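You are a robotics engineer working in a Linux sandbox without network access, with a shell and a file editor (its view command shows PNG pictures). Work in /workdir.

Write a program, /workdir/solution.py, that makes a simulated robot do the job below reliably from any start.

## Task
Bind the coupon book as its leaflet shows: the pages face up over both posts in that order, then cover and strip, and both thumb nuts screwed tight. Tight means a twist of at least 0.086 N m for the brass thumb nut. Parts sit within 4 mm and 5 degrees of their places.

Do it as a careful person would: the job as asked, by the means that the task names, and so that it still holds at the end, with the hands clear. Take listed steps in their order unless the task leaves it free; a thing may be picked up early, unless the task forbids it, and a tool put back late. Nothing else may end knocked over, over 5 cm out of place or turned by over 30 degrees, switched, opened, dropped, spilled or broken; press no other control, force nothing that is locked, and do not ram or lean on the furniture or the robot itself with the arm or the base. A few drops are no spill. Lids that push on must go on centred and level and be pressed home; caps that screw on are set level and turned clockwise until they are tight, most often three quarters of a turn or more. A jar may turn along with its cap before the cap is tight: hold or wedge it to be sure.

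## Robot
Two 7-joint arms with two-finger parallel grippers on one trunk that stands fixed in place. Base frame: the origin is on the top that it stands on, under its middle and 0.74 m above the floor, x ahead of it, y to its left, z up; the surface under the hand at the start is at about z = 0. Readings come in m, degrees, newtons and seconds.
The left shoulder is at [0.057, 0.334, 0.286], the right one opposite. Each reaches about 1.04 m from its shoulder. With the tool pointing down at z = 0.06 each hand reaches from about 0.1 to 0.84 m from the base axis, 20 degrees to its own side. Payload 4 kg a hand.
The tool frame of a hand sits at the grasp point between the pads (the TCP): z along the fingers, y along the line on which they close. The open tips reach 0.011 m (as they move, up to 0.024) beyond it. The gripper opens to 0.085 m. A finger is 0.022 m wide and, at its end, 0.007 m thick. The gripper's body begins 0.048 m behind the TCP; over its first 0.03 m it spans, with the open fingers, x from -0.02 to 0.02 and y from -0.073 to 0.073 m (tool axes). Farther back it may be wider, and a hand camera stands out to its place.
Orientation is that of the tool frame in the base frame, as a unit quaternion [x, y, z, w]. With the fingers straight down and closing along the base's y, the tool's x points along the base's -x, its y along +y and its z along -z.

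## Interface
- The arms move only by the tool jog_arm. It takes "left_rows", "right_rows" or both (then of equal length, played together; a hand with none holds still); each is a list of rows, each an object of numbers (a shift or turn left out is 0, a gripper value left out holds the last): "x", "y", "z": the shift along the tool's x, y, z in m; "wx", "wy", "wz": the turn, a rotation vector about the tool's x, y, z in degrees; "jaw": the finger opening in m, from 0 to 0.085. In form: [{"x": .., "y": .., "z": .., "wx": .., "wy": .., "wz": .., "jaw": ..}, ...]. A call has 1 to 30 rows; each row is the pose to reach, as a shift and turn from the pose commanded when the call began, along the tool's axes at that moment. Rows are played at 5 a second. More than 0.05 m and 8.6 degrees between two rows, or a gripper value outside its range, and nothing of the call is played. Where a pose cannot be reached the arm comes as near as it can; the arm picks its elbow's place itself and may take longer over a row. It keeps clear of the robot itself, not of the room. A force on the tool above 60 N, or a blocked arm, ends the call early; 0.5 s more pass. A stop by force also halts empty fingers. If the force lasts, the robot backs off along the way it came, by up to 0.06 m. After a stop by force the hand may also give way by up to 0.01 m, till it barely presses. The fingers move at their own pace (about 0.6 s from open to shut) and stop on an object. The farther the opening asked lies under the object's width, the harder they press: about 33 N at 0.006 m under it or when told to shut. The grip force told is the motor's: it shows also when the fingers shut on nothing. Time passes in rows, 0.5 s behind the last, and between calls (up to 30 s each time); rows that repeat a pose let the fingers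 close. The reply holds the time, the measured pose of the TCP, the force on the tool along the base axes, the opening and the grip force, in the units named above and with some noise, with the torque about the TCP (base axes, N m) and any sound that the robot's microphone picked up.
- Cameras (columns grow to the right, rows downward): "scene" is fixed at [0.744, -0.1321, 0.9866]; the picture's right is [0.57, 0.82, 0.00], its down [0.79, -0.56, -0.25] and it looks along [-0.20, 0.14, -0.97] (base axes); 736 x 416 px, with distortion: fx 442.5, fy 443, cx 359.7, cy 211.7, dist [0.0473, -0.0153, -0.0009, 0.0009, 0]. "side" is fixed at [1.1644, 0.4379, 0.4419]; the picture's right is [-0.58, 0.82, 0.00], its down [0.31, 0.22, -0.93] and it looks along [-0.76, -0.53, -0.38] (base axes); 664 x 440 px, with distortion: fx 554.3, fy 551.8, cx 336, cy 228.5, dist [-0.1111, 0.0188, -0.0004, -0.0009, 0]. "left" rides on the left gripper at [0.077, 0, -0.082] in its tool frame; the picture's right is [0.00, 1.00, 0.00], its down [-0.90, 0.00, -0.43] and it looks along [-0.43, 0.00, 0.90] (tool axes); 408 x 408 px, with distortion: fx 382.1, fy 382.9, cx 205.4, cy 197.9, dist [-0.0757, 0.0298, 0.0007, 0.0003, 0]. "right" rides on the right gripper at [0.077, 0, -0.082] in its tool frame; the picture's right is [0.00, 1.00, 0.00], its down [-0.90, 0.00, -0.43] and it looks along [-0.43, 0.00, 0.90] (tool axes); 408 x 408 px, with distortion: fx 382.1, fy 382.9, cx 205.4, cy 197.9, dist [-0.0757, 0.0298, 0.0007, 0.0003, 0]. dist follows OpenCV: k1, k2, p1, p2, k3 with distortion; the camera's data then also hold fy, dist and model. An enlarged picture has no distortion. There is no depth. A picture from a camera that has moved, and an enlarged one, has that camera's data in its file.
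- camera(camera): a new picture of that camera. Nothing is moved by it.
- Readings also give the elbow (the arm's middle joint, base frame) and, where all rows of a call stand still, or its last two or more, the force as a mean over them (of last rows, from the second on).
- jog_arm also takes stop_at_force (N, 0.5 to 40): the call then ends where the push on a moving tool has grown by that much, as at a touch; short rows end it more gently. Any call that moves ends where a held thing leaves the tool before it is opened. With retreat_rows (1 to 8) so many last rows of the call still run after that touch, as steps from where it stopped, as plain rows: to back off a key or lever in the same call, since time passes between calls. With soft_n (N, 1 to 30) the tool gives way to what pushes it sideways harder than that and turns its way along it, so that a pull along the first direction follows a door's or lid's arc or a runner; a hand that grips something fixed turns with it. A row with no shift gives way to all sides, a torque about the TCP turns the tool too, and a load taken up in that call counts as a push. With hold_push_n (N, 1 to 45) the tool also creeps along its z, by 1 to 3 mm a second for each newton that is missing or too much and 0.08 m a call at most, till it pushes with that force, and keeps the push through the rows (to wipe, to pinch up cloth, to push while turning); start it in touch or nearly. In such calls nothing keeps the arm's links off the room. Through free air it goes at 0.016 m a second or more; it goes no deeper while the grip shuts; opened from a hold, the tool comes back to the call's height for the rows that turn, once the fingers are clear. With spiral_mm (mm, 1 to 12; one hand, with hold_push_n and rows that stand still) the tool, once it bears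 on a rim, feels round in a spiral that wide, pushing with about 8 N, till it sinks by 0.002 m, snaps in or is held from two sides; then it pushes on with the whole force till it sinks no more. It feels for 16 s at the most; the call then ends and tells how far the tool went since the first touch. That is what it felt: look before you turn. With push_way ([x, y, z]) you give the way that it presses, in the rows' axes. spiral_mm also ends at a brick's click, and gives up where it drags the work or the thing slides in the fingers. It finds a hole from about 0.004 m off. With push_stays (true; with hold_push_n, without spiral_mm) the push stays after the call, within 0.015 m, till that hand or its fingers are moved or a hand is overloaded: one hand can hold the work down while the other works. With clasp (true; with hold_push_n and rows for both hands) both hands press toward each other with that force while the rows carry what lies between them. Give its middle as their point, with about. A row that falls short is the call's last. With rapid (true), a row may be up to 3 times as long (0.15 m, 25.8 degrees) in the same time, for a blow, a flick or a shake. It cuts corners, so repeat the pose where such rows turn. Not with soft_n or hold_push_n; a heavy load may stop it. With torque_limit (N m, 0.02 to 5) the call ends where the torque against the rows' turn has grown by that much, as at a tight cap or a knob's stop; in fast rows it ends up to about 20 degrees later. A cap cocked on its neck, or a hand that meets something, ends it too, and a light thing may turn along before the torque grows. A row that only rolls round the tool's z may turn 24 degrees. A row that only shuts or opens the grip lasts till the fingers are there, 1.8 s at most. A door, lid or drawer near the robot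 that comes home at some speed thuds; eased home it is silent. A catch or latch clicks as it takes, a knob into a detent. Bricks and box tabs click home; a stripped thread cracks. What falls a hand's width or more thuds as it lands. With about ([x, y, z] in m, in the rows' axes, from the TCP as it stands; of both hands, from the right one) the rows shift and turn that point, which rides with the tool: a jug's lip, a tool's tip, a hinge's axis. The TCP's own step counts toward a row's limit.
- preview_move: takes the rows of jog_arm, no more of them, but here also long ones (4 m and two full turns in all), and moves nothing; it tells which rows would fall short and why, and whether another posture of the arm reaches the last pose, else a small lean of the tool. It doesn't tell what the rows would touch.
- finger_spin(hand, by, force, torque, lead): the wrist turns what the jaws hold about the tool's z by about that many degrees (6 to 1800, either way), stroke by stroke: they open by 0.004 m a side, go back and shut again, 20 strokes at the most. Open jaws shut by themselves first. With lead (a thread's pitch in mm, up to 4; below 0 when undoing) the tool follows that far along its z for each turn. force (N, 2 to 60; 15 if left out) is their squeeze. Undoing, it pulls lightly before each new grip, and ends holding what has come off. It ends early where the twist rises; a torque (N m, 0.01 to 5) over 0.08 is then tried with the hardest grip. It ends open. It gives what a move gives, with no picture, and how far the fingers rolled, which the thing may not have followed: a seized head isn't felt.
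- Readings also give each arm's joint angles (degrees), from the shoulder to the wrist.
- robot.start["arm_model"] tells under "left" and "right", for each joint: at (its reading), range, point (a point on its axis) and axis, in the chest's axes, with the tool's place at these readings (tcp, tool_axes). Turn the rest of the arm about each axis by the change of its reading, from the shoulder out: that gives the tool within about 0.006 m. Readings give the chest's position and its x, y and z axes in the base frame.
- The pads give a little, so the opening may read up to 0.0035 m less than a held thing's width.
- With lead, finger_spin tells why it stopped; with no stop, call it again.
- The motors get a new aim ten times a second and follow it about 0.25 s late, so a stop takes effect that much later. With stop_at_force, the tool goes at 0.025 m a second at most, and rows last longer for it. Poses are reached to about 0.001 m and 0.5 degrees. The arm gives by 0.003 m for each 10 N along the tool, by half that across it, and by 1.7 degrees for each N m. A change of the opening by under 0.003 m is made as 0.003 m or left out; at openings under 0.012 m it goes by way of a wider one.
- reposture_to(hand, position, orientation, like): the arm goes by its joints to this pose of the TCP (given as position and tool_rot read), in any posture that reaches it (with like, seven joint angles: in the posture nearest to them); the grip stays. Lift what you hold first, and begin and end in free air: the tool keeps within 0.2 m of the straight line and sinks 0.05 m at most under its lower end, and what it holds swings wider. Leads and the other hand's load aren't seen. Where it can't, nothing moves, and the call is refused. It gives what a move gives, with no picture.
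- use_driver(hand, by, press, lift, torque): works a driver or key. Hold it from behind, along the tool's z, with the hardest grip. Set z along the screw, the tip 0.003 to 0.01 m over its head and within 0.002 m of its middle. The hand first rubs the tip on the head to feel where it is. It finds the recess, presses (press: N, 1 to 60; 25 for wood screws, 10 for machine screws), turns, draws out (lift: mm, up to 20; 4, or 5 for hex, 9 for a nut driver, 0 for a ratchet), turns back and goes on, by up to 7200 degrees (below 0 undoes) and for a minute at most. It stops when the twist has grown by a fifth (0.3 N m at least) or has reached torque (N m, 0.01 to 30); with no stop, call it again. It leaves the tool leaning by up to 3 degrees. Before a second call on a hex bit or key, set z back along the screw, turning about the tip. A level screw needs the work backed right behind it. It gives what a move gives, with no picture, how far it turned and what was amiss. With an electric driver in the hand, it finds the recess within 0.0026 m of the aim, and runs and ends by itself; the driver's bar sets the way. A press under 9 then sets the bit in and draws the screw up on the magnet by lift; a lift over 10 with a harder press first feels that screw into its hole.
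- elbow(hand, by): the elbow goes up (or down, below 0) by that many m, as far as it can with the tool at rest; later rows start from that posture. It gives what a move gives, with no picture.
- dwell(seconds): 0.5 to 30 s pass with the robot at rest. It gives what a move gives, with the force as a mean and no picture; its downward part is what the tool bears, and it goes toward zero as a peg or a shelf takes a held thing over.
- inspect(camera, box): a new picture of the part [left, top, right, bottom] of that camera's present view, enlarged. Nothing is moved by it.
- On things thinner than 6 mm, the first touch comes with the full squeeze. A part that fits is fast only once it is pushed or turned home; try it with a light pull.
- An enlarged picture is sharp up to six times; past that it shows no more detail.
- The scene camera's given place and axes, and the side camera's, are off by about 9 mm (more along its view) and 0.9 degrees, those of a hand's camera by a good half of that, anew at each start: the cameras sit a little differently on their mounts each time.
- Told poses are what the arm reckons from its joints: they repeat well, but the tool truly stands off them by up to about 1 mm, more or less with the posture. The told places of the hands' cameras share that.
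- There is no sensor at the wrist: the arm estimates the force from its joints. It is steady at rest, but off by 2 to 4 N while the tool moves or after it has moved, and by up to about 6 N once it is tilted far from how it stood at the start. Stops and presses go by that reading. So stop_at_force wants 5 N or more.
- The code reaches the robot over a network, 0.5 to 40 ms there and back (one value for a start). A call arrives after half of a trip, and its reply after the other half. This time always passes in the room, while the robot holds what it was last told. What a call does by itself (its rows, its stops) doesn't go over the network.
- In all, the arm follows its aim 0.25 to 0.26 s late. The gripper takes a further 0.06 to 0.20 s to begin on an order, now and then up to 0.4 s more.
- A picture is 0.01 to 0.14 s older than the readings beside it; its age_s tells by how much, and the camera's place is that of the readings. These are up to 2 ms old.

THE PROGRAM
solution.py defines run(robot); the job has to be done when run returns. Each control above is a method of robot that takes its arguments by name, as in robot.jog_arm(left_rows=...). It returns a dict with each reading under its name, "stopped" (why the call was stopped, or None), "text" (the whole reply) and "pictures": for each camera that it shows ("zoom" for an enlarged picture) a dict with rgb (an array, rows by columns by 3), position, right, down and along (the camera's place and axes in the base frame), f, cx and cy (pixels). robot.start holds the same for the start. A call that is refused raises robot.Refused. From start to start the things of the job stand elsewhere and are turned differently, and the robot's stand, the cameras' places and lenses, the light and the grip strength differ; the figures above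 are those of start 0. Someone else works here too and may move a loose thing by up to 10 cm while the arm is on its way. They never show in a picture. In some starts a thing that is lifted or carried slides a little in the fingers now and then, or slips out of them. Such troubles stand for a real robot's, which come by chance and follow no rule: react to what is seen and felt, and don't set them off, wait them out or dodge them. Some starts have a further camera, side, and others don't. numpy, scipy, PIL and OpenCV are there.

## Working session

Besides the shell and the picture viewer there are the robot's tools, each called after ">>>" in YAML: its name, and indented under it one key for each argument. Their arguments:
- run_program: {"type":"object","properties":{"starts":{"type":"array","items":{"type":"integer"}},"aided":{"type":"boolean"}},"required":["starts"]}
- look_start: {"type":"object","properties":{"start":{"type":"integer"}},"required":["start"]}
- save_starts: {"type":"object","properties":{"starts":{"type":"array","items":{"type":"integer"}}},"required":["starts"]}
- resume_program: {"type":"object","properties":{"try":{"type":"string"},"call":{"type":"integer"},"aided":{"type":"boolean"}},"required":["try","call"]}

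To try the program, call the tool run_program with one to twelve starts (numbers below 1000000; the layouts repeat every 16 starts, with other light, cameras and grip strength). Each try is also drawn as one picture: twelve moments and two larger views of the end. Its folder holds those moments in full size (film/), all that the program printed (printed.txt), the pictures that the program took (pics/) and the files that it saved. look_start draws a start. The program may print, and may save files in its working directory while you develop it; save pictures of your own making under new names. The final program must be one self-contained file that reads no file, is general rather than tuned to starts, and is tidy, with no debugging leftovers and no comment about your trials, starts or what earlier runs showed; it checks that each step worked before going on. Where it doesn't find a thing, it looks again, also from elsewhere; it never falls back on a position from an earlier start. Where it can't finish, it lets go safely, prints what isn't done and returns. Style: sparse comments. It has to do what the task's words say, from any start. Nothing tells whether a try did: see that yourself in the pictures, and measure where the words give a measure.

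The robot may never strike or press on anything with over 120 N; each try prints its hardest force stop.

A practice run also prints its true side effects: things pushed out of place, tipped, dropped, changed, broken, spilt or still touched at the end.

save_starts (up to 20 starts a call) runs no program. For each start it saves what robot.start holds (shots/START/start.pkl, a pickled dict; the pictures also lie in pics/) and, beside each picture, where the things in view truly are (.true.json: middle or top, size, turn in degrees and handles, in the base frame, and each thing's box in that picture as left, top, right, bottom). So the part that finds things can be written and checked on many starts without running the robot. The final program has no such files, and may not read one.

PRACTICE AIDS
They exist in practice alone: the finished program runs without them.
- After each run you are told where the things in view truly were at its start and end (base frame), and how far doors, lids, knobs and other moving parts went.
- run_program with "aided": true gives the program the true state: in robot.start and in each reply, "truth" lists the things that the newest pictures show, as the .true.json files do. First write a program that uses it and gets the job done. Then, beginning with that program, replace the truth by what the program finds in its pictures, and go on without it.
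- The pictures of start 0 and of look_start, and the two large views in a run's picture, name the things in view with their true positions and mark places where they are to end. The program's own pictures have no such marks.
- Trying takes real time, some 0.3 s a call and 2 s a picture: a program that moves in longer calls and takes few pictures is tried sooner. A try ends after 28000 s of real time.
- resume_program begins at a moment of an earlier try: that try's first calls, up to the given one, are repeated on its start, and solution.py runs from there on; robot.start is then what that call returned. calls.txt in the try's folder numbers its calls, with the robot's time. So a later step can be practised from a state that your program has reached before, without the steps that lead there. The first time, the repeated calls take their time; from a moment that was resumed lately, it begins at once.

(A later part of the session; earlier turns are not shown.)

```bash
cd /workdir; cat dev/p1_vision.py
```

```text
"""Bind the coupon book: pages, cover and strip over the two posts, then both thumb nuts."""
import itertools
from collections import namedtuple

import cv2
import numpy as np
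from scipy.optimize import least_squares
from scipy.spatial.transform import Rotation

MM = 0.001
BOARD_TOP, JIG_TOP, BATTEN_TOP = 9 * MM, 13 * MM, 18 * MM
WIDTH, HOLE_Y, HOLE_X = 56 * MM, 19 * MM, 60 * MM
POST_HEIGHT, POST_RADIUS, POST_THREAD, POST_TAPER, POST_FLAT = 36 * MM, 2.5 * MM, 7.5 * MM, 1.2 * MM, 1.5 * MM
NUT_RADIUS, NUT_HEIGHT, NUT_BODY = 7.5 * MM, 12 * MM, 11.4 * MM


# ---------------------------------------------------------------- poses

def shift(x=0.0, y=0.0, z=0.0):
    T = np.eye(4)
    T[:3, 3] = x, y, z
    return T


def turn(axis, degrees):
    T = np.eye(4)
    T[:3, :3] = Rotation.from_euler(axis, degrees, degrees=True).as_matrix()
    return T


def twist(v):
    T = shift(*v[:3])
    T[:3, :3] = cv2.Rodrigues(np.asarray(v[3:], float))[0]
    return T


def untwist(T):
    return np.r_[T[:3, 3], Rotation.from_matrix(T[:3, :3]).as_rotvec()]


def inverse(T):
    return np.linalg.inv(T)


def apply(T, points):
    return np.asarray(points, float) @ T[:3, :3].T + T[:3, 3]


def level(xy, z, yaw):
    return shift(xy[0], xy[1], z) @ turn('z', yaw)


def heading(T, axis=0):
    return np.degrees(np.arctan2(T[1, axis], T[0, axis]))


def lean(T):
    return np.degrees(np.arccos(np.clip(T[2, 2], -1, 1)))


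def wrap(degrees):
    return (degrees + 180) % 360 - 180


def apart(a, b):
    return float(np.hypot(a[0] - b[0], a[1] - b[1]))


def ramp(x, low, high):
    return np.clip((x - low) / (high - low), 0, 1)


# ---------------------------------------------------------------- parts

def circle(x, y, radius, count):
    t = np.arange(count) * 2 * np.pi / count
    return np.c_[x + radius * np.cos(t), y + radius * np.sin(t)]


def rectangle(length, width, spacing, corner=3.5 * MM):
    """Points along the straight sides, with their outward normals."""
    points, normals = [], []
    for normal, half, side in (((1, 0), length, width), ((0, 1), width, length)):
        along = np.linspace(corner - side / 2, side / 2 - corner, int(side / spacing))
        for n in np.array(normal) * [[1], [-1]]:
            points.append(n * half / 2 + along[:, None] * n[::-1])
            normals.append(np.tile(n, (len(along), 1)))
    return np.vstack(points), np.vstack(normals).astype(float)


def at_height(points, z):
    return np.c_[points, np.full(len(points), z)]


def heart(count=40):
    t = (np.arange(count) + 0.5) * 2 * np.pi / count
    up = 13 * np.cos(t) - 5 * np.cos(2 * t) - 2 * np.cos(3 * t) - np.cos(4 * t)
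    return np.c_[11.6 + 1.05 * up, 16.8 * np.sin(t) ** 3] * MM


def outline(hull, eye, count):
    """Points and tangents of a convex body's outline, running the same way round from any side."""
    sight = eye - hull.mean(0)
    across = np.linalg.svd(sight[None])[2][1:]
    across[1] = np.cross(across[0], sight) / np.linalg.norm(sight)
    rays = hull - eye
    flat = rays @ across.T / -(rays @ sight)[:, None]
    loop = hull[cv2.convexHull(flat.astype(np.float32), returnPoints=False)[:, 0]]
    loop = np.vstack([loop, loop[:1]])
    run = np.r_[0, np.cumsum(np.linalg.norm(np.diff(loop, axis=0) @ across.T, axis=1))]
    at = np.linspace(0, run[-1], count, endpoint=False)
    points = np.column_stack([np.interp(at, run, loop[:, k]) for k in range(3)])
    return points, np.roll(points, -1, 0) - np.roll(points, 1, 0)


def tone(hsv, hue, spread, saturation):
    near = np.exp(-(wrap(hsv[..., 0] - hue) / spread) ** 4)
    return near * ramp(hsv[..., 1], 0.55 * saturation, saturation) * ramp(hsv[..., 2], 0.03, 0.1)


class Plate:
    """A flat part with two holes. Its frame: x toward the holes' end, z out of its face."""
    signed, width = False, WIDTH

    def __init__(self, name, colour, length=140 * MM, thick=2 * MM, hole_x=HOLE_X, hole=2.9 * MM, mark=None):
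        self.name, self.colour, self.mark = name, colour, mark
        self.length, self.thick = length, thick
        self.holes = np.array([[hole_x, -HOLE_Y, 0], [hole_x, HOLE_Y, 0]])
        self.hull = np.array(list(itertools.product((-0.5, 0.5), repeat=3))) * [length, WIDTH, thick]
        self.rim, self.normal = rectangle(length, WIDTH, 2 * MM if length < WIDTH else 4 * MM)
        for centre in self.holes if hole else ():
            self.rim = np.vstack([self.rim, circle(*centre[:2], hole, 12)])
            self.normal = np.vstack([self.normal, -circle(0, 0, 1, 12)])
        self.outer = np.arange(len(self.rim)) < len(self.rim) - (24 if hole else 0)

    def channels(self, view):
        return view.rgb

    def edges(self, eye, pixel):
        """Points and tangents of the edges that show cleanly from the eye."""
        face = np.sign(eye[2]) * self.thick / 2
        facing = ((eye[:2] - self.rim) * self.normal).sum(1)
        wall = self.thick * facing / np.linalg.norm(eye) / pixel
        near, far = (wall < 0.5) | (wall > 3.5), (wall > 3.5) & self.outer
        if abs(eye[2]) < 0.15 * np.linalg.norm(eye):
            near = far
        tangent = self.normal[:, ::-1] * [-1, 1]
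        points = [at_height(self.rim[near], face), at_height(self.rim[far], -face)]
        tangents = [tangent[near], tangent[far]]
        if self.mark is not None:
            points.append(at_height(self.mark, face))
            tangents.append(np.roll(self.mark, -1, 0) - np.roll(self.mark, 1, 0))
        return np.vstack(points), at_height(np.vstack(tangents), 0)

    def box(self, x, y, grow=0.0):
        return (abs(x) < self.length / 2 + grow) & (abs(y) < WIDTH / 2 + grow)

    def margin(self, x, y):
        return self.box(x, y, 9 * MM) & ~self.box(x, y)


class Page(Plate):
    reach, cell, yaws, enough = 85 * MM, 2.5 * MM, range(0, 360, 6), 0.5

    def __init__(self, name, *colour):
        super().__init__(name, colour, mark=circle(17.7 * MM, 0, 18.7 * MM, 30))

    def tests(self, x, y):
        r = np.hypot(x - 17.7 * MM, y)
        body, disc = self.box(x, y) & (r > 20 * MM), (r > 12 * MM) & (r < 17.5 * MM)
        yield (0, body, 0.75), (0, disc, -0.3), (1, disc, 0.25), (0, self.margin(x, y), -0.7)

    def layers(self, hsv):
        own = tone(hsv, *self.colour)
        return [own, 1 - ramp(hsv[..., 1], 0.15, 0.35)]


class Cover(Plate):
    reach, cell, yaws, enough = 85 * MM, 2.5 * MM, range(0, 360, 6), 0.5

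    def __init__(self):
        super().__init__('cover', None, thick=3 * MM, mark=heart())

    def tests(self, x, y):
        r = np.hypot(x - 11.5 * MM, y)
        body = self.box(x, y) & (r > 20 * MM)
        yield (0, r < 11 * MM, 0.5), (0, body, -1.0), (1, body, 0.25), (2, body, 1.2), (2, self.margin(x, y), -1.2)

    def layers(self, hsv):
        pale = 1 - ramp(hsv[..., 1], 0.2, 0.4)
        return [tone(hsv, 355, 22, 0.45), pale, np.log(hsv[..., 2] * (1 - hsv[..., 1]) + 0.02).clip(-1.0, 0) * 0.6]


class Back(Plate):
    reach, cell, yaws, enough = 85 * MM, 2.5 * MM, range(0, 180, 6), 0.5

    def __init__(self):
        super().__init__('back', (36, 12, 0.45), thick=3 * MM, hole=0)
        # The corners lie in the jig's blocks.
        free = (abs(self.rim[:, 0]) < 50 * MM) | (abs(self.rim[:, 1]) < 12 * MM)
        self.rim, self.normal = self.rim[free], self.normal[free]

    def edges(self, eye, pixel):
        return at_height(self.rim, self.thick / 2), at_height(self.normal[:, ::-1] * [-1, 1], 0)

    def tests(self, x, y):
        yield (0, self.box(x, y), 0.6), (0, (abs(x) < 36 * MM) & (abs(y) < 18 * MM), 0.4), (0, self.margin(x, y), -0.8)

    def layers(self, hsv):
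        return [tone(hsv, *self.colour)]


class Posts(Back):
    """The bare back with its posts, or the threaded ends of some posts alone."""

    def __init__(self, ends=None):
        super().__init__()
        self.bare, top = ends is None, POST_HEIGHT - self.thick / 2
        self.tips = self.holes[[0, 1] if self.bare else ends] + [0, 0, top]
        self.foot = self.thick / 2 if self.bare else top - POST_THREAD
        profile = ((POST_RADIUS, self.foot), (POST_RADIUS, top - POST_TAPER), (POST_FLAT, top))
        self.hulls = [np.vstack([at_height(circle(x, y, r, 24), z) for r, z in profile]) for x, y, _ in self.tips]

    def edges(self, eye, pixel):
        pairs = [outline(hull, eye, 40) for hull in self.hulls]
        pairs += [(hull[-24::2], np.roll(hull[-24::2], -1, 0) - np.roll(hull[-24::2], 1, 0)) for hull in self.hulls]
        pairs += [super().edges(eye, pixel)] * self.bare
        points, tangents = (np.vstack(half) for half in zip(*pairs))
        real = self.bare | (points[:, 2] > self.foot + 0.1 * MM)
        return points[real], tangents[real]


class Strip(Plate):
    reach, cell, yaws, enough = 38 * MM, 1.25 * MM, range(0, 180, 10), 0.3

    def __init__(self):
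        super().__init__('strip', None, length=16 * MM, thick=8 * MM, hole_x=0.0)

    def channels(self, view):
        return 18 * np.sqrt(view.rgb + 4)

    def tests(self, x, y):
        body = (abs(x) < 4 * MM) & (abs(y) < 25 * MM)
        yield (0, body, 1.0), (0, (abs(x) > 10 * MM) & (abs(x) < 16 * MM) & (abs(y) < 25 * MM), -1.0)
        for end in (-y, y):
            yield (0, body, 0.5), (0, body & (end > 15 * MM), 0.5), (0, (abs(x) < 4 * MM) & (end > 32 * MM), -1.0)

    def layers(self, hsv):
        red, green, _ = np.moveaxis(cv2.cvtColor(hsv, cv2.COLOR_HSV2RGB) + 0.03, -1, 0)
        redness = np.clip(2.5 * np.log(red / green), 0, 1.3)
        return [redness * (1 - 0.3 * np.log(2 * green)).clip(0.9, 1.7)]


class Nut:
    """A knurled cap nut. Its frame: z toward the closed end."""
    name, signed, thick, width = 'nut', True, NUT_HEIGHT, 2 * NUT_RADIUS
    reach, cell, yaws, enough = 17 * MM, 1.25 * MM, [0], 0.15
    holes = np.zeros((1, 3))

    def __init__(self):
        profile = ((6.45 * MM, NUT_BODY / 2), (7.4 * MM, NUT_BODY / 2 - MM))
        self.hull = np.vstack([at_height(circle(0, 0, r, 48), end * z) for r, z in profile for end in (-1, 1)])

    def channels(self, view):
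        green, blue = view.rgb[..., 1], view.rgb[..., 2]
        return (200 * (green - blue) / (green + blue + 12))[..., None]

    def edges(self, eye, pixel):
        return outline(self.hull, eye, 48)

    def tests(self, x, y):
        r = np.hypot(x, y)
        yield (0, r < 8 * MM, 1.0), (0, (r > 11 * MM) & (r < 16 * MM), -1.0)

    def layers(self, hsv):
        yellow = hsv[..., 1] * np.exp(-(wrap(hsv[..., 0] - 45) / 26) ** 4)
        return [ramp(yellow, 0.15, 0.8) * ramp(hsv[..., 2], 0.03, 0.12)]


# Bottom to top, as the leaflet has them: name, hue, its spread, least saturation.
PAGES = [Page('purple page', 287, 42, 0.25), Page('blue page', 216, 22, 0.28), Page('teal page', 172, 24, 0.25),
         Page('green page', 108, 34, 0.27), Page('yellow page', 56, 14, 0.3), Page('orange page', 29, 13, 0.5),
         Page('red page', 359, 14, 0.5)]
COVER, BACK, STRIP, NUT = Cover(), Back(), Strip(), Nut()
SMALL = (STRIP, NUT)


# ---------------------------------------------------------------- seeing

def tip_reach(jaw):
    """How far the fingertips stand beyond the TCP at this opening."""
    return np.sqrt(0.0568 ** 2 - (jaw / 2 - 0.0053) ** 2) - 0.0319


def balanced(rgb):
    """Take out the colour cast, going by the grey things in the picture."""
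    pixels = rgb[::4, ::4].reshape(-1, 3)
    top = pixels.max(1)
    grey = pixels[(top > 70) & (top < 245) & (pixels.min(1) > 0.74 * top)]
    if len(grey) < 0.03 * len(pixels):
        return rgb
    cast = np.median(grey / grey.mean(1, keepdims=True), axis=0)
    blown = ramp(rgb.max(2, keepdims=True), 225, 252)
    return (rgb * (blown + (1 - blown) * cast.min() / cast)).astype(np.float32)


class View:
    """An undistorted picture. mount is the hand camera's correction, shared by all its views."""

    def __init__(self, picture, mount=None, tool=None, jaw=None):
        self.rgb = balanced(cv2.GaussianBlur(picture['rgb'].astype(np.float32), (0, 0), 0.7))
        self.f, self.centre = picture['f'], np.array([picture['cx'], picture['cy']])
        self.told = shift(*picture['position'])
        self.told[:3, :3] = np.column_stack([picture[k] for k in ('right', 'down', 'along')])
        self.mount = np.zeros(6) if mount is None else mount
        self.tool, self.jaw, self.cache = tool, jaw, {}

    @property
    def pose(self):
        return self.told @ twist(self.mount)

    def project(self, points):
        q = apply(inverse(self.pose), points)
        return self.centre + self.f * q[..., :2] / np.maximum(q[..., 2:], 1e-3)

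    def slide(self, T, z):
        """The pose moved along the camera's ray to the height z."""
        ray = T[:3, 3] - self.pose[:3, 3]
        return shift(*(ray * (z - T[2, 3]) / ray[2])) @ T

    def sample(self, image, pixels):
        pixels = pixels.astype(np.float32)
        values = cv2.remap(image, pixels[..., 0], pixels[..., 1], cv2.INTER_LINEAR, borderMode=cv2.BORDER_REPLICATE)
        return values.reshape(*pixels.shape[:2], -1)

    def framed(self, pixels, margin=0.0):
        return ((pixels >= margin) & (pixels <= np.array(self.rgb.shape[1::-1]) - 1 - margin)).all(-1)

    def behind_fingers(self, points):
        if self.tool is None:
            return np.zeros(len(points), bool)
        to_tool = inverse(self.tool)
        eye = apply(to_tool, self.pose[:3, 3])
        x, y, z = (eye + np.linspace(0.3, 1, 30)[:, None, None] * (apply(to_tool, points) - eye)).T
        return ((abs(x) < 13 * MM) & (abs(y) > self.jaw / 2 - 1.5 * MM) & (z < tip_reach(self.jaw) + 2 * MM)).any(1)

    def match(self, part, T, reach):
        """Pair the part's edge points with the strongest picture edge across each, within reach."""
        eye = apply(inverse(T), self.pose[:3, 3])
        pixel = np.linalg.norm(eye) / self.f
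        points, tangents = part.edges(eye, pixel)
        world = apply(T, points)
        uv = self.project(world)
        along = self.project(apply(T, points + 0.001 * tangents)) - uv
        normal = along[:, ::-1] * [1, -1] / (np.linalg.norm(along, axis=1, keepdims=True) + 1e-12)
        keep = self.framed(uv, 4) & ~self.behind_fingers(world)
        if keep.sum() < 8:
            return None
        points, uv, normal = points[keep], uv[keep], normal[keep]
        if part.name not in self.cache:
            self.cache[part.name] = np.ascontiguousarray(part.channels(self))
        span = max(2, round(reach / pixel))
        steps = np.arange(-span - 2, span + 2.1, 0.5)
        line = uv[:, None] + steps[:, None] * normal[:, None]
        side = normal[:, None, ::-1] * [1, -1]
        profile = sum(self.sample(self.cache[part.name], line + k * side) for k in (-1.5, 0, 1.5)) / 3
        change = profile[:, 4:] - profile[:, :-4]
        slope = -change[..., 0] if part.signed else np.linalg.norm(change, axis=2)
        steps, mid = steps[3:-3], slope[:, 1:-1]
        peak = (mid >= slope[:, :-2]) & (mid > slope[:, 2:]) & (mid > 0)
        worth = np.where(peak, np.sqrt(abs(mid)) * np.exp(-0.5 * (steps / span) ** 2), 0)
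        rows, best = np.arange(len(uv)), worth.argmax(1)
        a, b, c = (slope[rows, best + k] for k in range(3))
        offset = steps[best] + 0.25 * np.clip((a - c) / np.minimum(a - 2 * b + c, -1e-6), -1, 1)
        weight = np.where(peak[rows, best], ramp(b, 5, 22), 0)
        return points, uv + offset[:, None] * normal, normal * pixel, weight

    def spot(self, part, centre, span, z, allowed=None, count=1, cell=None):
        """Best colour matches of the part, lying level at height z: a list of (score, pose).

        The score is that of the part's weakest test; a test weighs the means of (layer, region, weight).
        """
        cell = cell or part.cell
        half = int((span + part.reach) / cell)
        x, y = np.meshgrid(*[np.arange(-half, half + 1) * cell] * 2)
        ground = np.stack([x + centre[0], y + centre[1], np.full_like(x, z)], -1)
        pixels = self.project(ground)
        hsv = cv2.cvtColor(self.sample(self.rgb, pixels) / 255, cv2.COLOR_RGB2HSV)
        layers = [layer.astype(np.float32) for layer in part.layers(hsv)]
        size = int(part.reach / cell)
        kx, ky = np.meshgrid(*[np.arange(-size, size + 1) * cell] * 2)
        score, yaws = np.full(x.shape, -9.0), np.zeros(x.shape)
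        for yaw in part.yaws:
            c, s = np.cos(np.radians(yaw)), np.sin(np.radians(yaw))
            total = np.inf
            for test in part.tests(c * kx + s * ky, c * ky - s * kx):
                kernels = {}
                for layer, region, weight in test:
                    kernels[layer] = kernels.get(layer, 0) + weight * region / region.sum()
                total = np.minimum(total, sum(cv2.filter2D(layers[k], -1, kernels[k]) for k in kernels))
            yaws[total > score] = yaw
            score = np.maximum(score, total)
        score[(np.maximum(abs(x), abs(y)) > span) | ~self.framed(pixels)] = -9
        if allowed is not None:
            score[~allowed(ground)] = -9
        found = []
        for _ in range(count):
            at = np.unravel_index(score.argmax(), score.shape)
            if score[at] > part.enough:
                found.append((score[at], level(ground[at], z, yaws[at])))
            score[np.hypot(x - x[at], y - y[at]) < 0.8 * part.reach] = -9
        return found


def fit(part, T, views, reaches=(4, 3, 2, 1, 0.7), slack=(10, 10, 10, 6, 6, 15), calibrate=False):
    """Lay the part's edges on the pictures. Gives its pose and the share of the edges that were met.

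    reaches are in mm; slack is the pose's doubt along and about the part's axes (mm, degrees).
    With calibrate, the views' common camera mount is fitted as well.
    """
    doubt = np.array(slack) * np.repeat([MM, np.pi / 180], 3)
    x, mount = np.zeros(6), views[0].mount
    if calibrate:
        x, doubt = np.r_[x, mount], np.r_[doubt, [6 * MM] * 3, [0.012] * 3]

    def misfit(x, matches):
        if calibrate:
            mount[:] = x[6:]
        P = T @ twist(x[:6])
        return np.concatenate([((view.project(apply(P, m[0])) - m[1]) * m[2]).sum(1) for view, m in matches])

    for reach in np.array(reaches) * MM:
        matches = [(view, view.match(part, T @ twist(x[:6]), reach)) for view in views]
        matches = [pair for pair in matches if pair[1] is not None]
        if not matches:
            return T, 0.0
        weight = np.concatenate([m[3] for _, m in matches])
        error = misfit(x, matches)
        jacobian = np.column_stack([(misfit(x + step, matches) - error) / 1e-5 for step in np.eye(len(x)) * 1e-5])
        step = np.zeros(len(x))
        for scale in (0.6 * reach, 0.4 * reach, 0.25 * reach, 0.25 * reach):
            w = weight / (1 + ((error + jacobian @ step) / scale) ** 2) ** 2 / (2 * scale) ** 2
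            step = -np.linalg.solve(jacobian.T @ (w[:, None] * jacobian) + np.diag(doubt ** -2.0),
                                    jacobian.T @ (w * error) + x / doubt ** 2)
        x = x + step
        error = misfit(x, matches)
    return T @ twist(x[:6]), float(np.mean(weight * np.exp(-(error / (0.4 * MM)) ** 2)))
```

```bash
cd /workdir; cat dev/p2_hand.py
```

```text
# ---------------------------------------------------------------- moving

FLIP = turn('x', 180)
HIGH = 0.36


def upright(xy, z, yaw):
    """The tool pointing down, its camera standing out toward yaw."""
    return level(xy, z, yaw) @ FLIP


def raised(T, dz):
    return shift(z=dz) @ T


def fingertips(T, jaw):
    """The corners of both fingertips."""
    return apply(T, [[x, side * (jaw / 2 + y), tip_reach(jaw)] for x in (-11 * MM, 0, 11 * MM)
                     for y in (0, 7 * MM) for side in (-1, 1)])


class Hand:
    def __init__(self, robot, name):
        self.robot, self.name, self.side = robot, name, 1 if name == 'left' else -1
        self.shoulder = np.array([0.057, 0.334 * self.side])
        self.rest = upright((0.36, 0.47 * self.side), HIGH + 0.02, 180 + 20 * self.side)
        self.lens = robot.start['pictures'][name]
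        self.mount, self.book, self.parked, self.misses, self.width = np.zeros(6), None, False, 0, WIDTH
        self.read(robot.start)
        self.aim = self.pose

    def read(self, reply):
        self.reply = reply
        self.pose = shift(*reply[self.name + '_position'])
        self.pose[:3, :3] = Rotation.from_quat(reply[self.name + '_tool_rot']).as_matrix()
        self.jaw, self.squeeze = reply[self.name + '_grip_width'], reply[self.name + '_gripper_force']
        return reply

    def call(self, control, **arguments):
        """A control that leaves the tool where it pleases."""
        reply = self.read(getattr(self.robot, control)(hand=self.name, **arguments))
        self.aim = self.pose
        return reply

    def bearing(self, T):
        return np.degrees(np.arctan2(*(T[:2, 3] - self.shoulder)[::-1]))

    def roll(self, T):
        """The wrist's roll at this pose, counted so that it never passes the joint's end."""
        return (self.side * (self.bearing(T) + 90 - heading(T, 1)) + 150) % 360 - 150

    def strain(self, T):
        """How awkward the pose is: below 1 is easy."""
        reach = apart(T[:2, 3], self.shoulder)
        return abs(self.roll(T) - 15) / 170 + 3 * ramp(abs(self.roll(T) - 30), 150, 180) + 5 * ramp(reach, 0.68, 0.74)

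    def way(self, start, goal, step):
        """Poses from start to goal, easing in and out."""
        spin = self.bearing(goal) - self.bearing(start) - self.side * (self.roll(goal) - self.roll(start))
        if abs(wrap(spin)) < 3:
            spin = wrap(spin)
        tilt = untwist(inverse(turn('z', spin) @ start) @ goal)[3:]
        line = goal[:3, 3] - start[:3, 3]
        rows = max(np.linalg.norm(line) / step, (abs(spin) + np.degrees(np.linalg.norm(tilt))) / 8)
        sizes = np.r_[0.3, 0.7, np.ones(int(np.ceil(rows)) - 1), 0.6, 0.25] if rows > 1 else np.ones(1)
        poses = []
        for share in np.cumsum(sizes) / sizes.sum():
            T = turn('z', share * spin) @ start @ twist(np.r_[0, 0, 0, share * tilt])
            T[:3, 3] = start[:3, 3] + share * line
            poses.append(T)
        return poses

    def path(self, goals, step):
        poses = [self.aim]
        for goal in goals:
            poses += self.way(poses[-1], goal, step)
        return poses[1:]

    def rows(self, poses, jaw=None):
        rows = []
        for T in poses:
            v = untwist(inverse(self.aim) @ T)
            rows.append(dict(zip(('x', 'y', 'z', 'wx', 'wy', 'wz'), map(float, np.r_[v[:3], np.degrees(v[3:])]))))
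            if jaw is not None:
                rows[-1]['jaw'] = float(jaw)
        return rows

    def move(self, *goals, jaw=None, step=40 * MM, **options):
        """Go through the goals. False if the arm was stopped or fell short."""
        poses = self.path(goals, step)
        while poses:
            count = 1
            while count < min(30, len(poses)) and np.linalg.norm(untwist(inverse(self.aim) @ poses[count])[3:]) < 2.9:
                count += 1
            batch, poses = poses[:count], poses[count:]
            reply = self.read(self.robot.jog_arm(**{self.name + '_rows': self.rows(batch, jaw)}, **options))
            miss = untwist(inverse(self.pose) @ batch[-1])
            note('  move', self.name, batch[-1][:3, 3] * 1000, 'miss', miss[:3] * 1000, np.degrees(miss[3:]), 'F', reply[self.name + '_force'], 'jaw', self.jaw, self.squeeze, 'q', np.round(reply[self.name + '_joint angles']), reply['time_s'], reply['stopped'] or '')  # dev
            if reply['stopped'] or np.linalg.norm(miss[:3]) > 8 * MM or np.linalg.norm(miss[3:]) > 0.05:
                self.aim = self.pose
                return False
            self.aim = batch[-1]
        return True

    def folded(self):
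        """Whether the wrist is bent the way that leaves it little roll."""
        return self.reply[self.name + '_joint angles'][5] > 0

    def wound(self):
        """The wrist's roll now, with the full turns that the last joint tells of."""
        roll = self.roll(self.pose)
        return roll + 360 * round((self.reply[self.name + '_joint angles'][6] + 58 - roll) / 360)

    def unwind(self, roll):
        left = self.side * (roll - self.wound())
        while abs(left) > 5:
            part = float(np.clip(left, -140, 140))
            rows = [{'wz': float(angle)} for angle in np.linspace(0, part, int(abs(part) / 20) + 2)[1:]]
            self.read(self.robot.jog_arm(**{self.name + '_rows': rows}))
            self.aim, left = self.aim @ turn('z', part), left - part

    def reaches(self, *goals):
        poses = self.path(goals, 80 * MM)
        reply = self.robot.preview_move(**{self.name + '_rows': self.rows(poses[::-int(np.ceil(len(poses) / 30))][::-1])})
        note('  preview', reply['text'])  # dev
        return 'fall short' not in reply['text']

    def feel(self, *goals, force=6, step=3 * MM):
        """A slow move that ends at a touch. True if nothing was in the way."""
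        return self.move(*goals, step=step, stop_at_force=force)

    def wait(self, seconds=0.5):
        self.read(self.robot.dwell(seconds=seconds))

    def anchor(self):
        """Count the next move from where the tool truly is, which takes out what it fell short by."""
        self.aim = shift(*(self.pose[:3, 3] - self.aim[:3, 3])) @ self.aim

    def grip(self, jaw):
        self.read(self.robot.jog_arm(**{self.name + '_rows': [{'jaw': float(jaw)}]}))
        note('  grip', jaw, '->', self.jaw, self.squeeze, self.reply[self.name + '_force'], self.reply['stopped'] or '')  # dev

    def clasp(self, width):
        self.width = width
        self.grip(width - 6 * MM)
        return self.holds()

    def holds(self):
        return self.squeeze > 3 and -3.5 * MM < self.jaw - self.width < 3 * MM

    def let_go(self):
        self.grip(self.width + 10 * MM)
        self.move(self.aim @ shift(z=-25 * MM), step=12 * MM)

    def lift(self, z):
        if self.aim[2, 3] < z:
            self.move(raised(self.aim, z - self.aim[2, 3]), step=25 * MM)

    def look(self, point=None, size=None, settled=False):
        """A picture from the hand, enlarged to about size around point if that is given."""
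        if not settled:
            self.wait()
        height, width = self.lens['rgb'].shape[:2]
        box = [0, 0, width, height]
        if point is not None:
            camera = self.pose @ shift(0.077, 0, -0.082) @ turn('y', -25.5) @ turn('z', 90) @ twist(self.mount)
            box = zoom_box(self.lens, apply(inverse(camera), point), size)
        picture = self.robot.inspect(camera=self.name, box=box)['pictures']['zoom']
        keep_picture(self, picture)  # dev
        return View(picture, self.mount, self.pose, self.jaw)

    def look_at(self, part, T, size=None):
        return self.look(T[:3, 3], size or part.width + 0.035) if part in SMALL else self.look()


def zoom_box(lens, point, size):
    """The picture's part that shows size around a point, which is given in the camera's frame."""
    height, width = lens['rgb'].shape[:2]
    half = min(max(lens['f'] * size / 2 / point[2], 36), height / 2)
    u = np.clip(lens['cx'] + lens['f'] * point[0] / point[2], half, width - half)
    v = np.clip(lens['cy'] + lens['f'] * point[1] / point[2], half, height - half)
    return [int(u - half), int(v - half), int(u + half), int(v + half)]
```

```bash
cd /workdir; sed -n 1,400p dev/p3_task.py
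```

```text
# ---------------------------------------------------------------- the job

CARRY = 0.085
# With a tip, the part is not yet fit for the posts: it is laid down again, the hand tipped so many degrees.
Grasp = namedtuple('Grasp', 'pose width cost tip')


class Unfinished(Exception):
    pass


def agreed_mount(views, poses, height):
    """Set the views' mount so that the poses seen in each become one, at the given height."""
    relative = [inverse(view.pose) @ T for view, T in zip(views, poses)]
    centre = np.mean([T[:2, 3] for T in poses], axis=0)

    def place(x):
        return level(centre + x[6:8], height, heading(poses[0]) + np.degrees(x[8]))

    def misfit(x):
        errors = [untwist(inverse(place(x)) @ view.told @ twist(x[:6]) @ T) for view, T in zip(views, relative)]
        return np.r_[(np.array(errors) * [1, 1, 0.3, 0.02, 0.02, 0.05]).ravel() / (0.3 * MM),
                     x[:3] / (6 * MM), x[3:6] / 0.012]

    x = least_squares(misfit, np.zeros(9), loss='soft_l1', x_scale=0.001).x
    views[0].mount[:] = x[:6]
    return place(x)


def see_back(view, near, span):
    """The back's pose, or None. The jig's blocks are easily taken for its ends, so the posts decide."""
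    best, most = None, 0.55
    for _, guess in view.spot(BACK, near[:2, 3], span, BOARD_TOP + BACK.thick / 2):
        guess = guess @ turn('z', 180 * (guess[:2, 0] @ near[:2, 0] < 0))
        for x in (0, 4, -4, 8, -8, 12, -12):
            T, _ = fit(BACK, guess @ shift(x * MM), [view], reaches=(5, 4, 3, 2, 1.5), slack=(5, 10, 10, 1, 1, 15))
            T, met = fit(Posts(), T, [view], reaches=(1.5, 1.5, 1, 0.7, 0.7), slack=(3, 3, 3, 2, 2, 2))
            if met > most:
                best, most = T, met
            if most > 0.75:
                break
    note('back view', None if best is None else best[:3, 3] * 1000, most)  # dev
    return best


def crossing(views, points):
    """Where the cameras' rays through these points come nearest to each other."""
    a, b = np.zeros((3, 3)), np.zeros(3)
    for view, point in zip(views, points):
        ray = point - view.pose[:3, 3]
        across = np.eye(3) - np.outer(ray, ray) / (ray @ ray)
        a, b = a + across, b + across @ point
    return np.linalg.solve(a + 0.001 * np.eye(3), b + 0.001 * np.mean(points, axis=0))


def fit_small(part, views, centres, yaw):
    """The pose of the strip or a nut that lies anyhow and is seen near these centres, or None."""
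    if part is STRIP:
        ways = [turn('z', yaw) @ turn('y', tip) for tip in range(0, 180, 30)]
    else:
        ways = [np.eye(4)] + [turn('z', angle) @ turn('y', 90) for angle in range(0, 180, 30)]
    starts = [shift(*place) @ way for place in (crossing(views, centres), np.mean(centres, axis=0)) for way in ways]
    rough = [fit(part, T, views, reaches=(4, 4, 3, 3, 2.5, 2), slack=(6, 6, 10, 12, 20, 20))[0] for T in starts]
    fits = [fit(part, T, views, reaches=(2.5, 2, 1.5, 1, 0.7), slack=(4, 4, 6, 12, 12, 12)) for T in rough]
    T, met = max(fits, key=lambda pair: pair[1])
    note('fit', part.name, T[:3, 3] * 1000, heading(T, 1), lean(T), np.array([m for _, m in fits]))  # dev
    if met < (0.6 if part is STRIP else 0.45) or not 2 * MM < T[2, 3] < 50 * MM:
        return None
    return T @ FLIP if T[2, 2] < 0 else T


def bore_shade(view, T):
    """How bright the middle of the nut's end that faces the camera is, against the ring around it."""
    end = np.sign(apply(inverse(T), view.pose[:3, 3])[2]) * NUT_BODY / 2
    rings = np.array([view.project(apply(T, at_height(circle(0, 0, r * MM, 24), end))) for r in (1.2, 4.4)])
    inner, outer = view.sample(view.rgb, rings)[..., 1] + 4
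    return float(np.median(inner / outer))


def best_lift(part, seat, view, lifts, slack):
    """The part's best fit at its seat or so many mm above it, and the share of its edges met."""
    fits = [fit(part, raised(seat, lift * MM), [view], reaches=(2, 1.5, 1, 0.7, 0.5), slack=slack) for lift in lifts]
    note('lifts', part.name, [((T - seat)[:3, 3] * 1000, round(lean(T), 1), round(met, 2)) for T, met in fits])  # dev
    return max(fits, key=lambda pair: pair[1])


def walnut_shows(view, T):
    """Whether the strip's colour is seen where it is thought to lie."""
    points = [[x * MM, y * MM, STRIP.thick / 2] for x in (-3, 3) for y in (-10, -5, 0, 5, 10)]
    hsv = cv2.cvtColor(view.sample(view.rgb, view.project(apply(T, points))[None]) / 255, cv2.COLOR_RGB2HSV)
    return np.median(STRIP.layers(hsv)[0]) > 0.25


def from_above(T, yaw, x, depth, width):
    """The upright tool, x mm ahead of the part's middle and with its fingertips depth mm below it."""
    return upright(T[:2, 3], T[2, 3] - depth * MM + tip_reach(width), yaw) @ shift(x * MM)


def sheet_grasps(part, T):
    reach = tip_reach(WIDTH)
    for x, depth in itertools.product((46, 40, 32, 22), (7.5, 5)):
        G = T @ shift(x * MM, 0, part.thick / 2 + reach - depth * MM) @ FLIP
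        yield Grasp(G, WIDTH, abs(x - 46) / 20 + (7.5 - depth) / 4, None)
    # A sheet that lies flat is only caught by the corners of the pads.
    for x, tip in itertools.product((48, 38, 25, 10), (17, -15)):
        G = T @ shift(x * MM, 0, -part.thick / 2 - 0.5 * MM) @ FLIP @ turn('y', tip)
        yield Grasp(G @ shift(np.sign(tip) * 11 * MM, 0, -reach), WIDTH, 1.5 + abs(x - 48) / 20 + (tip < 0) / 4, None)


def strip_grasps(part, T):
    for yaw in heading(T, 1) + np.array([-90, 90]):
        for x in (0, 3, -3, 6, -6):
            if lean(T) < 15:
                G = T @ turn('z', yaw - heading(T, 1) + 90) @ FLIP @ shift(x * MM, 0, 2.5 * MM - tip_reach(WIDTH))
                yield Grasp(G, WIDTH, abs(x) / 8, None)
            elif abs(T[2, 1]) < 0.2 and (lean(T) > 75 or abs(wrap(yaw - heading(T, 2))) < 90):
                yield Grasp(from_above(T, yaw, x, 4.5, WIDTH), WIDTH, abs(x - 3) / 8, np.clip(lean(T) - 40, 0, 62))
        # With an end propped up or hemmed in, it is first moved by its sides.
        width = part.length if abs(T[2, 0]) < 0.7 else part.thick
        for x in (0, 8, -8, 16, -16):
            yield Grasp(from_above(T, yaw + 90, x, 2.5, width), width, 5 + abs(x) / 16, 0)


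def nut_grasps(part, T):
    around = np.arange(0, 360, 15)
    if lean(T) < 20:
        for yaw, x in itertools.product(around, (0, -2, 2, -4, 4, -6, 6)):
            yield Grasp(from_above(T, yaw, x, 3, part.width), part.width, abs(x) / 8, None)
        return
    for yaw in [heading(T, 2)] if lean(T) < 160 else around[::2]:
        for x in (5, 3, 1, -1):
            yield Grasp(from_above(T, yaw, x, 5, part.width), part.width, abs(x - 5) / 8, np.clip(lean(T) - 28, 0, 62))
    # In a tight place any grip will do to move it out.
    for side, x in itertools.product((0, 90, 180, 270), (0, 5, -5, 9, -9)):
        width = NUT_HEIGHT if side % 180 and lean(T) < 160 else part.width
        yield Grasp(from_above(T, heading(T, 2) + side, x, 4, width), width, 5 + abs(x) / 8, 0)


class Binder:
    def __init__(self, robot):
        self.robot = robot
        self.hands = [Hand(robot, 'left'), Hand(robot, 'right')]
        self.book = None
        self.stack = BOARD_TOP + BACK.thick
        self.scene_error = np.zeros(2)
        self.scene_views, self.loose, self.homes = [], [], {}
        self.top, self.carried, self.book_checked = BACK, None, False

    # ---- getting about

    def unfold(self, hand):
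        """Turn the wrist over, so that it can roll far both ways from how it works."""
        hand.lift(HIGH + 0.02)
        for goal in (hand.rest, shift(0.08, -0.06 * hand.side, 0.03) @ hand.rest, raised(hand.rest, 0.08)):
            try:
                hand.call('reposture_to', position=goal[:3, 3].tolist(), like=[-45, 15, -45, 85, -160, -85, -15],
                          orientation=Rotation.from_matrix(goal[:3, :3]).as_quat().tolist())
            except self.robot.Refused:
                continue
            if not hand.folded():
                hand.parked = hand.move(hand.rest)
                return
        raise Unfinished(f'the {hand.name} arm could not take its working posture')

    def gate(self, z):
        """Over the book, where a hand can rise and sink clear of the leaflet."""
        return upright(apply(self.book, [-0.03, 0, 0]), z, heading(self.book))

    def park(self, hand):
        if not hand.parked:
            hand.lift(CARRY)
            hand.parked = hand.move(self.gate(0.2), self.gate(HIGH - 0.03), hand.rest, jaw=0.085, step=48 * MM)
        if not hand.parked or hand.folded():
            self.unfold(hand)

    def travel(self, hand, goal, jaw=None):
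        """Bring the hand to goal over the top of everything on the board."""
        for other in self.hands:
            if other is not hand or hand.folded() and not hand.holds():
                self.park(other)
        if hand.parked:
            hand.parked = False
            hand.move(self.gate(HIGH - 0.03), self.gate(0.2), step=48 * MM)
        up = [raised(T, CARRY - T[2, 3]) for T in (hand.aim, goal) if T[2, 3] < CARRY - MM]
        return hand.move(*up, goal, jaw=jaw, step=25 * MM if hand.holds() else 40 * MM)

    def nearest_hand(self, T):
        def cost(hand):
            reach = apart(T[:2, 3], hand.shoulder)
            return reach + ramp(reach, 0.7, 0.76) - 0.04 * (not hand.parked) + 0.06 * hand.misses

        return min(self.hands, key=cost)

    def obstacles(self, beside):
        """Boxes that the hand keeps off, as (pose, half sizes)."""
        book = level(self.book[:2, 3], 0, heading(self.book))
        boxes = [(book, (1, 1, 0)), (book @ shift(-0.03), (0.17, 0.4, BOARD_TOP)), (book, (0.079, 0.037, JIG_TOP)),
                 (book, (0.077, 0.033, self.stack)), (book @ shift(HOLE_X), (8 * MM, 0.027, self.stack + STRIP.thick)),
                 (book @ shift(0.15) @ turn('y', 27) @ shift(0.1, 0, 0.15), (0.1, 0.35, 0.16))]
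        boxes += [(book @ shift(*hole), (NUT_RADIUS, NUT_RADIUS, 0.055)) for hole in BACK.holes]
        boxes += [(level(T[:2, 3], 0, heading(T)), (0.045, 0.021, BATTEN_TOP)) for T in self.homes.values()]
        boxes += [(shift(*xy), (9 * MM, 9 * MM, BOARD_TOP + 15 * MM)) for xy in self.loose if apart(xy, beside) > 14 * MM]
        return boxes

    def clearance(self, T, jaws, beside):
        """The least distance between the hand at T and the things round the part at beside."""
        body = [[x, y, -0.048] for x in (-0.02, 0.02) for y in (-0.073, 0, 0.073)]
        body += [[x, y, z] for x, z in ((0.06, -0.08), (0.1, -0.07), (0.11, -0.095)) for y in (-0.03, 0.03)]
        body += [[*xy, z] for xy in circle(0, 0, 0.05, 8) for z in (-0.15, -0.23, -0.33)]
        body += [[x, y * (max(jaws) / 2 + 0.02), -0.01] for x in (-0.013, 0.013) for y in (-1, 1)]
        points = np.vstack([apply(T, body)] + [fingertips(T, jaw) for jaw in jaws])
        least = np.inf
        for box, half in self.obstacles(beside):
            local = apply(inverse(box), points)
            out = abs(local) - half
            # Only a box's top counts, and standing just above it is no fault.
            above = local[:, 2] - half[2]
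            out[:, 2] = above + 6 * MM * (above > 0)
            least = min(least, out.max(1).min())
        return least

    # ---- finding

    def scene(self, point=None, size=None):
        for hand in self.hands:
            self.park(hand)
        lens = self.robot.start['pictures']['scene']
        box = [0, 0, *lens['rgb'].shape[1::-1]]
        if point is not None:
            box = zoom_box(lens, apply(inverse(View(lens).pose), point), size)
        picture = self.robot.inspect(camera='scene', box=box)['pictures']['zoom']
        keep_picture(None, picture)  # dev
        view = View(picture)
        view.told = shift(*-self.scene_error) @ view.told
        return view

    def workspace(self, points):
        """The board and the table round it, without the leaflet and the floor."""
        x, y, _ = np.moveaxis(apply(inverse(self.book), points), -1, 0)
        return (x > -0.235) & (x < 0.15) & (abs(y) < 0.55)

    def find_book(self):
        view = self.scene()
        for _, T in view.spot(BACK, (0.45, 0), 0.45, self.stack, count=3, cell=4 * MM):
            pages = [view.spot(page, T[:2, 3], 0.35, BATTEN_TOP, cell=4 * MM) for page in PAGES[:3]]
            if sum(found[0][1][:2, 0] @ T[:2, 0] for found in pages if found) < 0:
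                T = T @ turn('z', 180)
            self.book = T
            if all(self.calibrate(hand) for hand in sorted(self.hands, key=lambda hand: hand.side)):
                self.scene_error = T[:2, 3] - self.book[:2, 3]
                view.told = shift(*-self.scene_error) @ view.told
                self.scene_views = [view]
                return
        raise Unfinished('the back with its posts was not found')

    def calibrate(self, hand):
        """Look at the back from several sides: this gives the camera's true place, and the posts'."""
        height = BOARD_TOP + BACK.thick / 2
        book, views, poses = self.book, [], []
        for x, y, z, roll in ((0, 0, 0.14, 0), (0, 0, 0.11, 80), (0, 0, 0.11, -80), (-0.01, 0.04, 0.11, 0),
                              (0.008, 0, 0.07, 0)):
            goal = upright(apply(book, [x, y, 0]), z, heading(book))
            roll = np.clip(hand.roll(goal) + roll, -130, 170) - hand.roll(goal)
            self.travel(hand, goal @ turn('z', hand.side * roll), jaw=0.085)
            view = hand.look()
            T = see_back(view, book, 0.07 if views else 0.12)
            if T is not None:
                views.append(view)
                poses.append(T)
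                book = level(T[:2, 3], height, heading(T)) if len(views) == 1 else book
        if len(views) < 4:
            return False
        T = agreed_mount(views, poses, height)
        T, met = fit(Posts(), T, views, reaches=(1.5, 1, 0.7, 0.7, 0.5), slack=(5, 5, 0.05, 0.1, 0.1, 5), calibrate=True)
        note('mount', hand.name, hand.mount[:3] * 1000, np.degrees(hand.mount[3:]), T[:3, 3] * 1000, heading(T), met)  # dev
        self.book = hand.book = level(T[:2, 3], height, heading(T))
        return met > 0.55

    def follow_book(self, hand):
        """The board is loose: look whether the book still lies where it did."""
        self.travel(hand, self.gate(0.13), jaw=0.085)
        view = hand.look()
        if self.top is BACK:
            T = see_back(view, self.book, 0.12)
        else:
            T = self.fit_sheet(self.top, view, self.book[:2, 3], 0.12, self.stack - self.top.thick / 2)
        note('book', None if T is None else ((T - hand.book)[:2, 3] * 1000, heading(inverse(hand.book) @ T)))  # dev
        self.book_checked = T is not None
        if T is not None and apart(apply(T, [HOLE_X, 0, 0]), apply(hand.book, [HOLE_X, 0, 0])) > 2 * MM:
            self.book = level(T[:2, 3], self.book[2, 3], heading(T))
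            for either in self.hands:
                either.book = self.book

    def candidates(self, part, fresh):
        """Where the scene camera sees something like the part, best first."""
        small = part in SMALL
        spots = [apply(self.book, [-0.04, y, 0]) for y in ((0, -0.3, 0.3) if small else (0,))]
        if fresh or len(self.scene_views) != len(spots):
            self.scene_views = [self.scene(spot, 0.42 if small else 1.0) for spot in spots]
        found = []
        for view, spot in zip(self.scene_views, spots):
            found += view.spot(part, spot, 0.26 if small else 0.5, 0.016, self.workspace, count=4,
                               cell=None if small else 4 * MM)
        places = []
        for score, T in sorted(found, key=lambda pair: 0.6 * (part is NUT and self.by_post(pair[1], 0.022)) - pair[0]):
            if all(apart(T[:2, 3], other[:2, 3]) > 16 * MM for other in places):
                places.append(T)
                note('candidate', part.name, round(score, 2), T[:3, 3] * 1000, heading(T))  # dev
        return places

    def find(self, part, near=None):
        """The hand that is over the part, and the part's pose as that hand sees it."""
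        measure = self.measure_small if part in SMALL else self.measure_sheet
        if near is not None:
            hand = self.nearest_hand(near)
            T = measure(hand, part, near, 0.08)
            if T is not None:
                return hand, T
        for fresh in (near is not None or part in SMALL, True):
            places = self.candidates(part, fresh)
            if part in SMALL:
                self.loose = [T[:2, 3] for T in (places if part is NUT else self.candidates(NUT, False))[:2]]
            for guess in places[:4 if fresh else 1]:
                hand = self.nearest_hand(guess)
                T = measure(hand, part, guess, 0.05)
                if T is not None:
                    return hand, T
        for y in (0, 0.13, -0.13, 0.26, -0.26, 0.39, -0.39):
            for x in (0.05, -0.05, -0.16):
                guess = self.book @ shift(x, y)
                hand = self.nearest_hand(guess)
                T = measure(hand, part, guess, 0.09)
                if T is not None:
                    return hand, T
        raise Unfinished(f'the {part.name} was not found')

    def hover(self, hand, xy, z, yaw):
        """A pose above xy, drawn in to where the arm reaches."""
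        out = np.asarray(xy[:2]) - hand.shoulder
        return upright(hand.shoulder + out * min(1, 0.7 / np.linalg.norm(out)), z, yaw)

    def fit_sheet(self, part, view, centre, span, height=BATTEN_TOP):
        best, most = None, 0.5
        for _, guess in view.spot(part, centre, span, height, self.workspace):
            other_way = guess @ shift(2 * part.mark[:, 0].mean()) @ turn('z', 180)
            for start, dz in itertools.product((guess, other_way), (0, -9 * MM, 12 * MM)):
                T, _ = fit(part, view.slide(start, height + dz), [view], reaches=(8, 7, 6, 5, 4, 3), slack=[14] * 6)
                T, met = fit(part, T, [view], reaches=(4, 3, 2, 1.5, 1, 0.7), slack=[10] * 6)
                note('sheet', part.name, T[:3, 3] * 1000, heading(T), lean(T), met)  # dev
                if met > most:
                    best, most = T, met
                if most > 0.75:
                    break
        return best

    def measure_sheet(self, hand, part, guess, span):
        for _ in range(2):
            self.travel(hand, self.hover(hand, guess[:2, 3], 0.13, heading(guess)), jaw=0.085)
            view = hand.look()
            T = self.fit_sheet(part, view, guess[:2, 3], 0.11)
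            if T is None or apart(T[:2, 3], guess[:2, 3]) < 0.035:
                return T
            guess = T
        return T

    def measure_small(self, hand, part, guess, span):
        over = self.hover(hand, guess[:2, 3] - 0.025 * self.book[:2, 0], 0.12, heading(self.book))
        self.travel(hand, over, jaw=0.085)
        wide = hand.look()
        seen = [(score, self.onto_book(wide, T))
                for score, T in wide.spot(part, guess[:2, 3], span, 0.014, self.workspace, count=4)]
        note('small', part.name, [(round(s, 2), T[:3, 3] * 1000) for s, T in seen])  # dev
        seen.sort(key=lambda pair: 3 * apart(pair[1][:2, 3], guess[:2, 3]) - pair[0])
        for score, rough in seen[:3 if self.by_post(guess, 0.06) else 2]:
            T, views = self.from_both_sides(hand, part, rough, 40)
            if T is None and score > 0.45:
                T, views = self.from_both_sides(hand, part, rough, 100)
            if T is not None and part is STRIP:
                return T
            if T is not None and not self.by_post(T, 4 * MM):
                return self.open_end_down(hand, T, views)
        return None

    def from_both_sides(self, hand, part, rough, angle):
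        """The small part's pose, or None, and the two close views that gave it."""
        size, stray = (0.1, 0.02) if part is STRIP else (0.07, 0.013)
        views, centres = [], []
        for side in (-angle, angle):
            views.append(self.look_from(hand, rough[:3, 3], heading(self.book) + side, size))
            spotted = views[-1].spot(part, rough[:2, 3], stray, rough[2, 3])
            if not spotted:
                return None, views
            centres.append(spotted[0][1][:3, 3])
        return fit_small(part, views, centres, heading(spotted[0][1])), views

    def onto_book(self, view, T):
        """Where a small part that is seen at T lies, if the book is under it."""
        high = view.slide(T, self.stack + 5 * MM)
```

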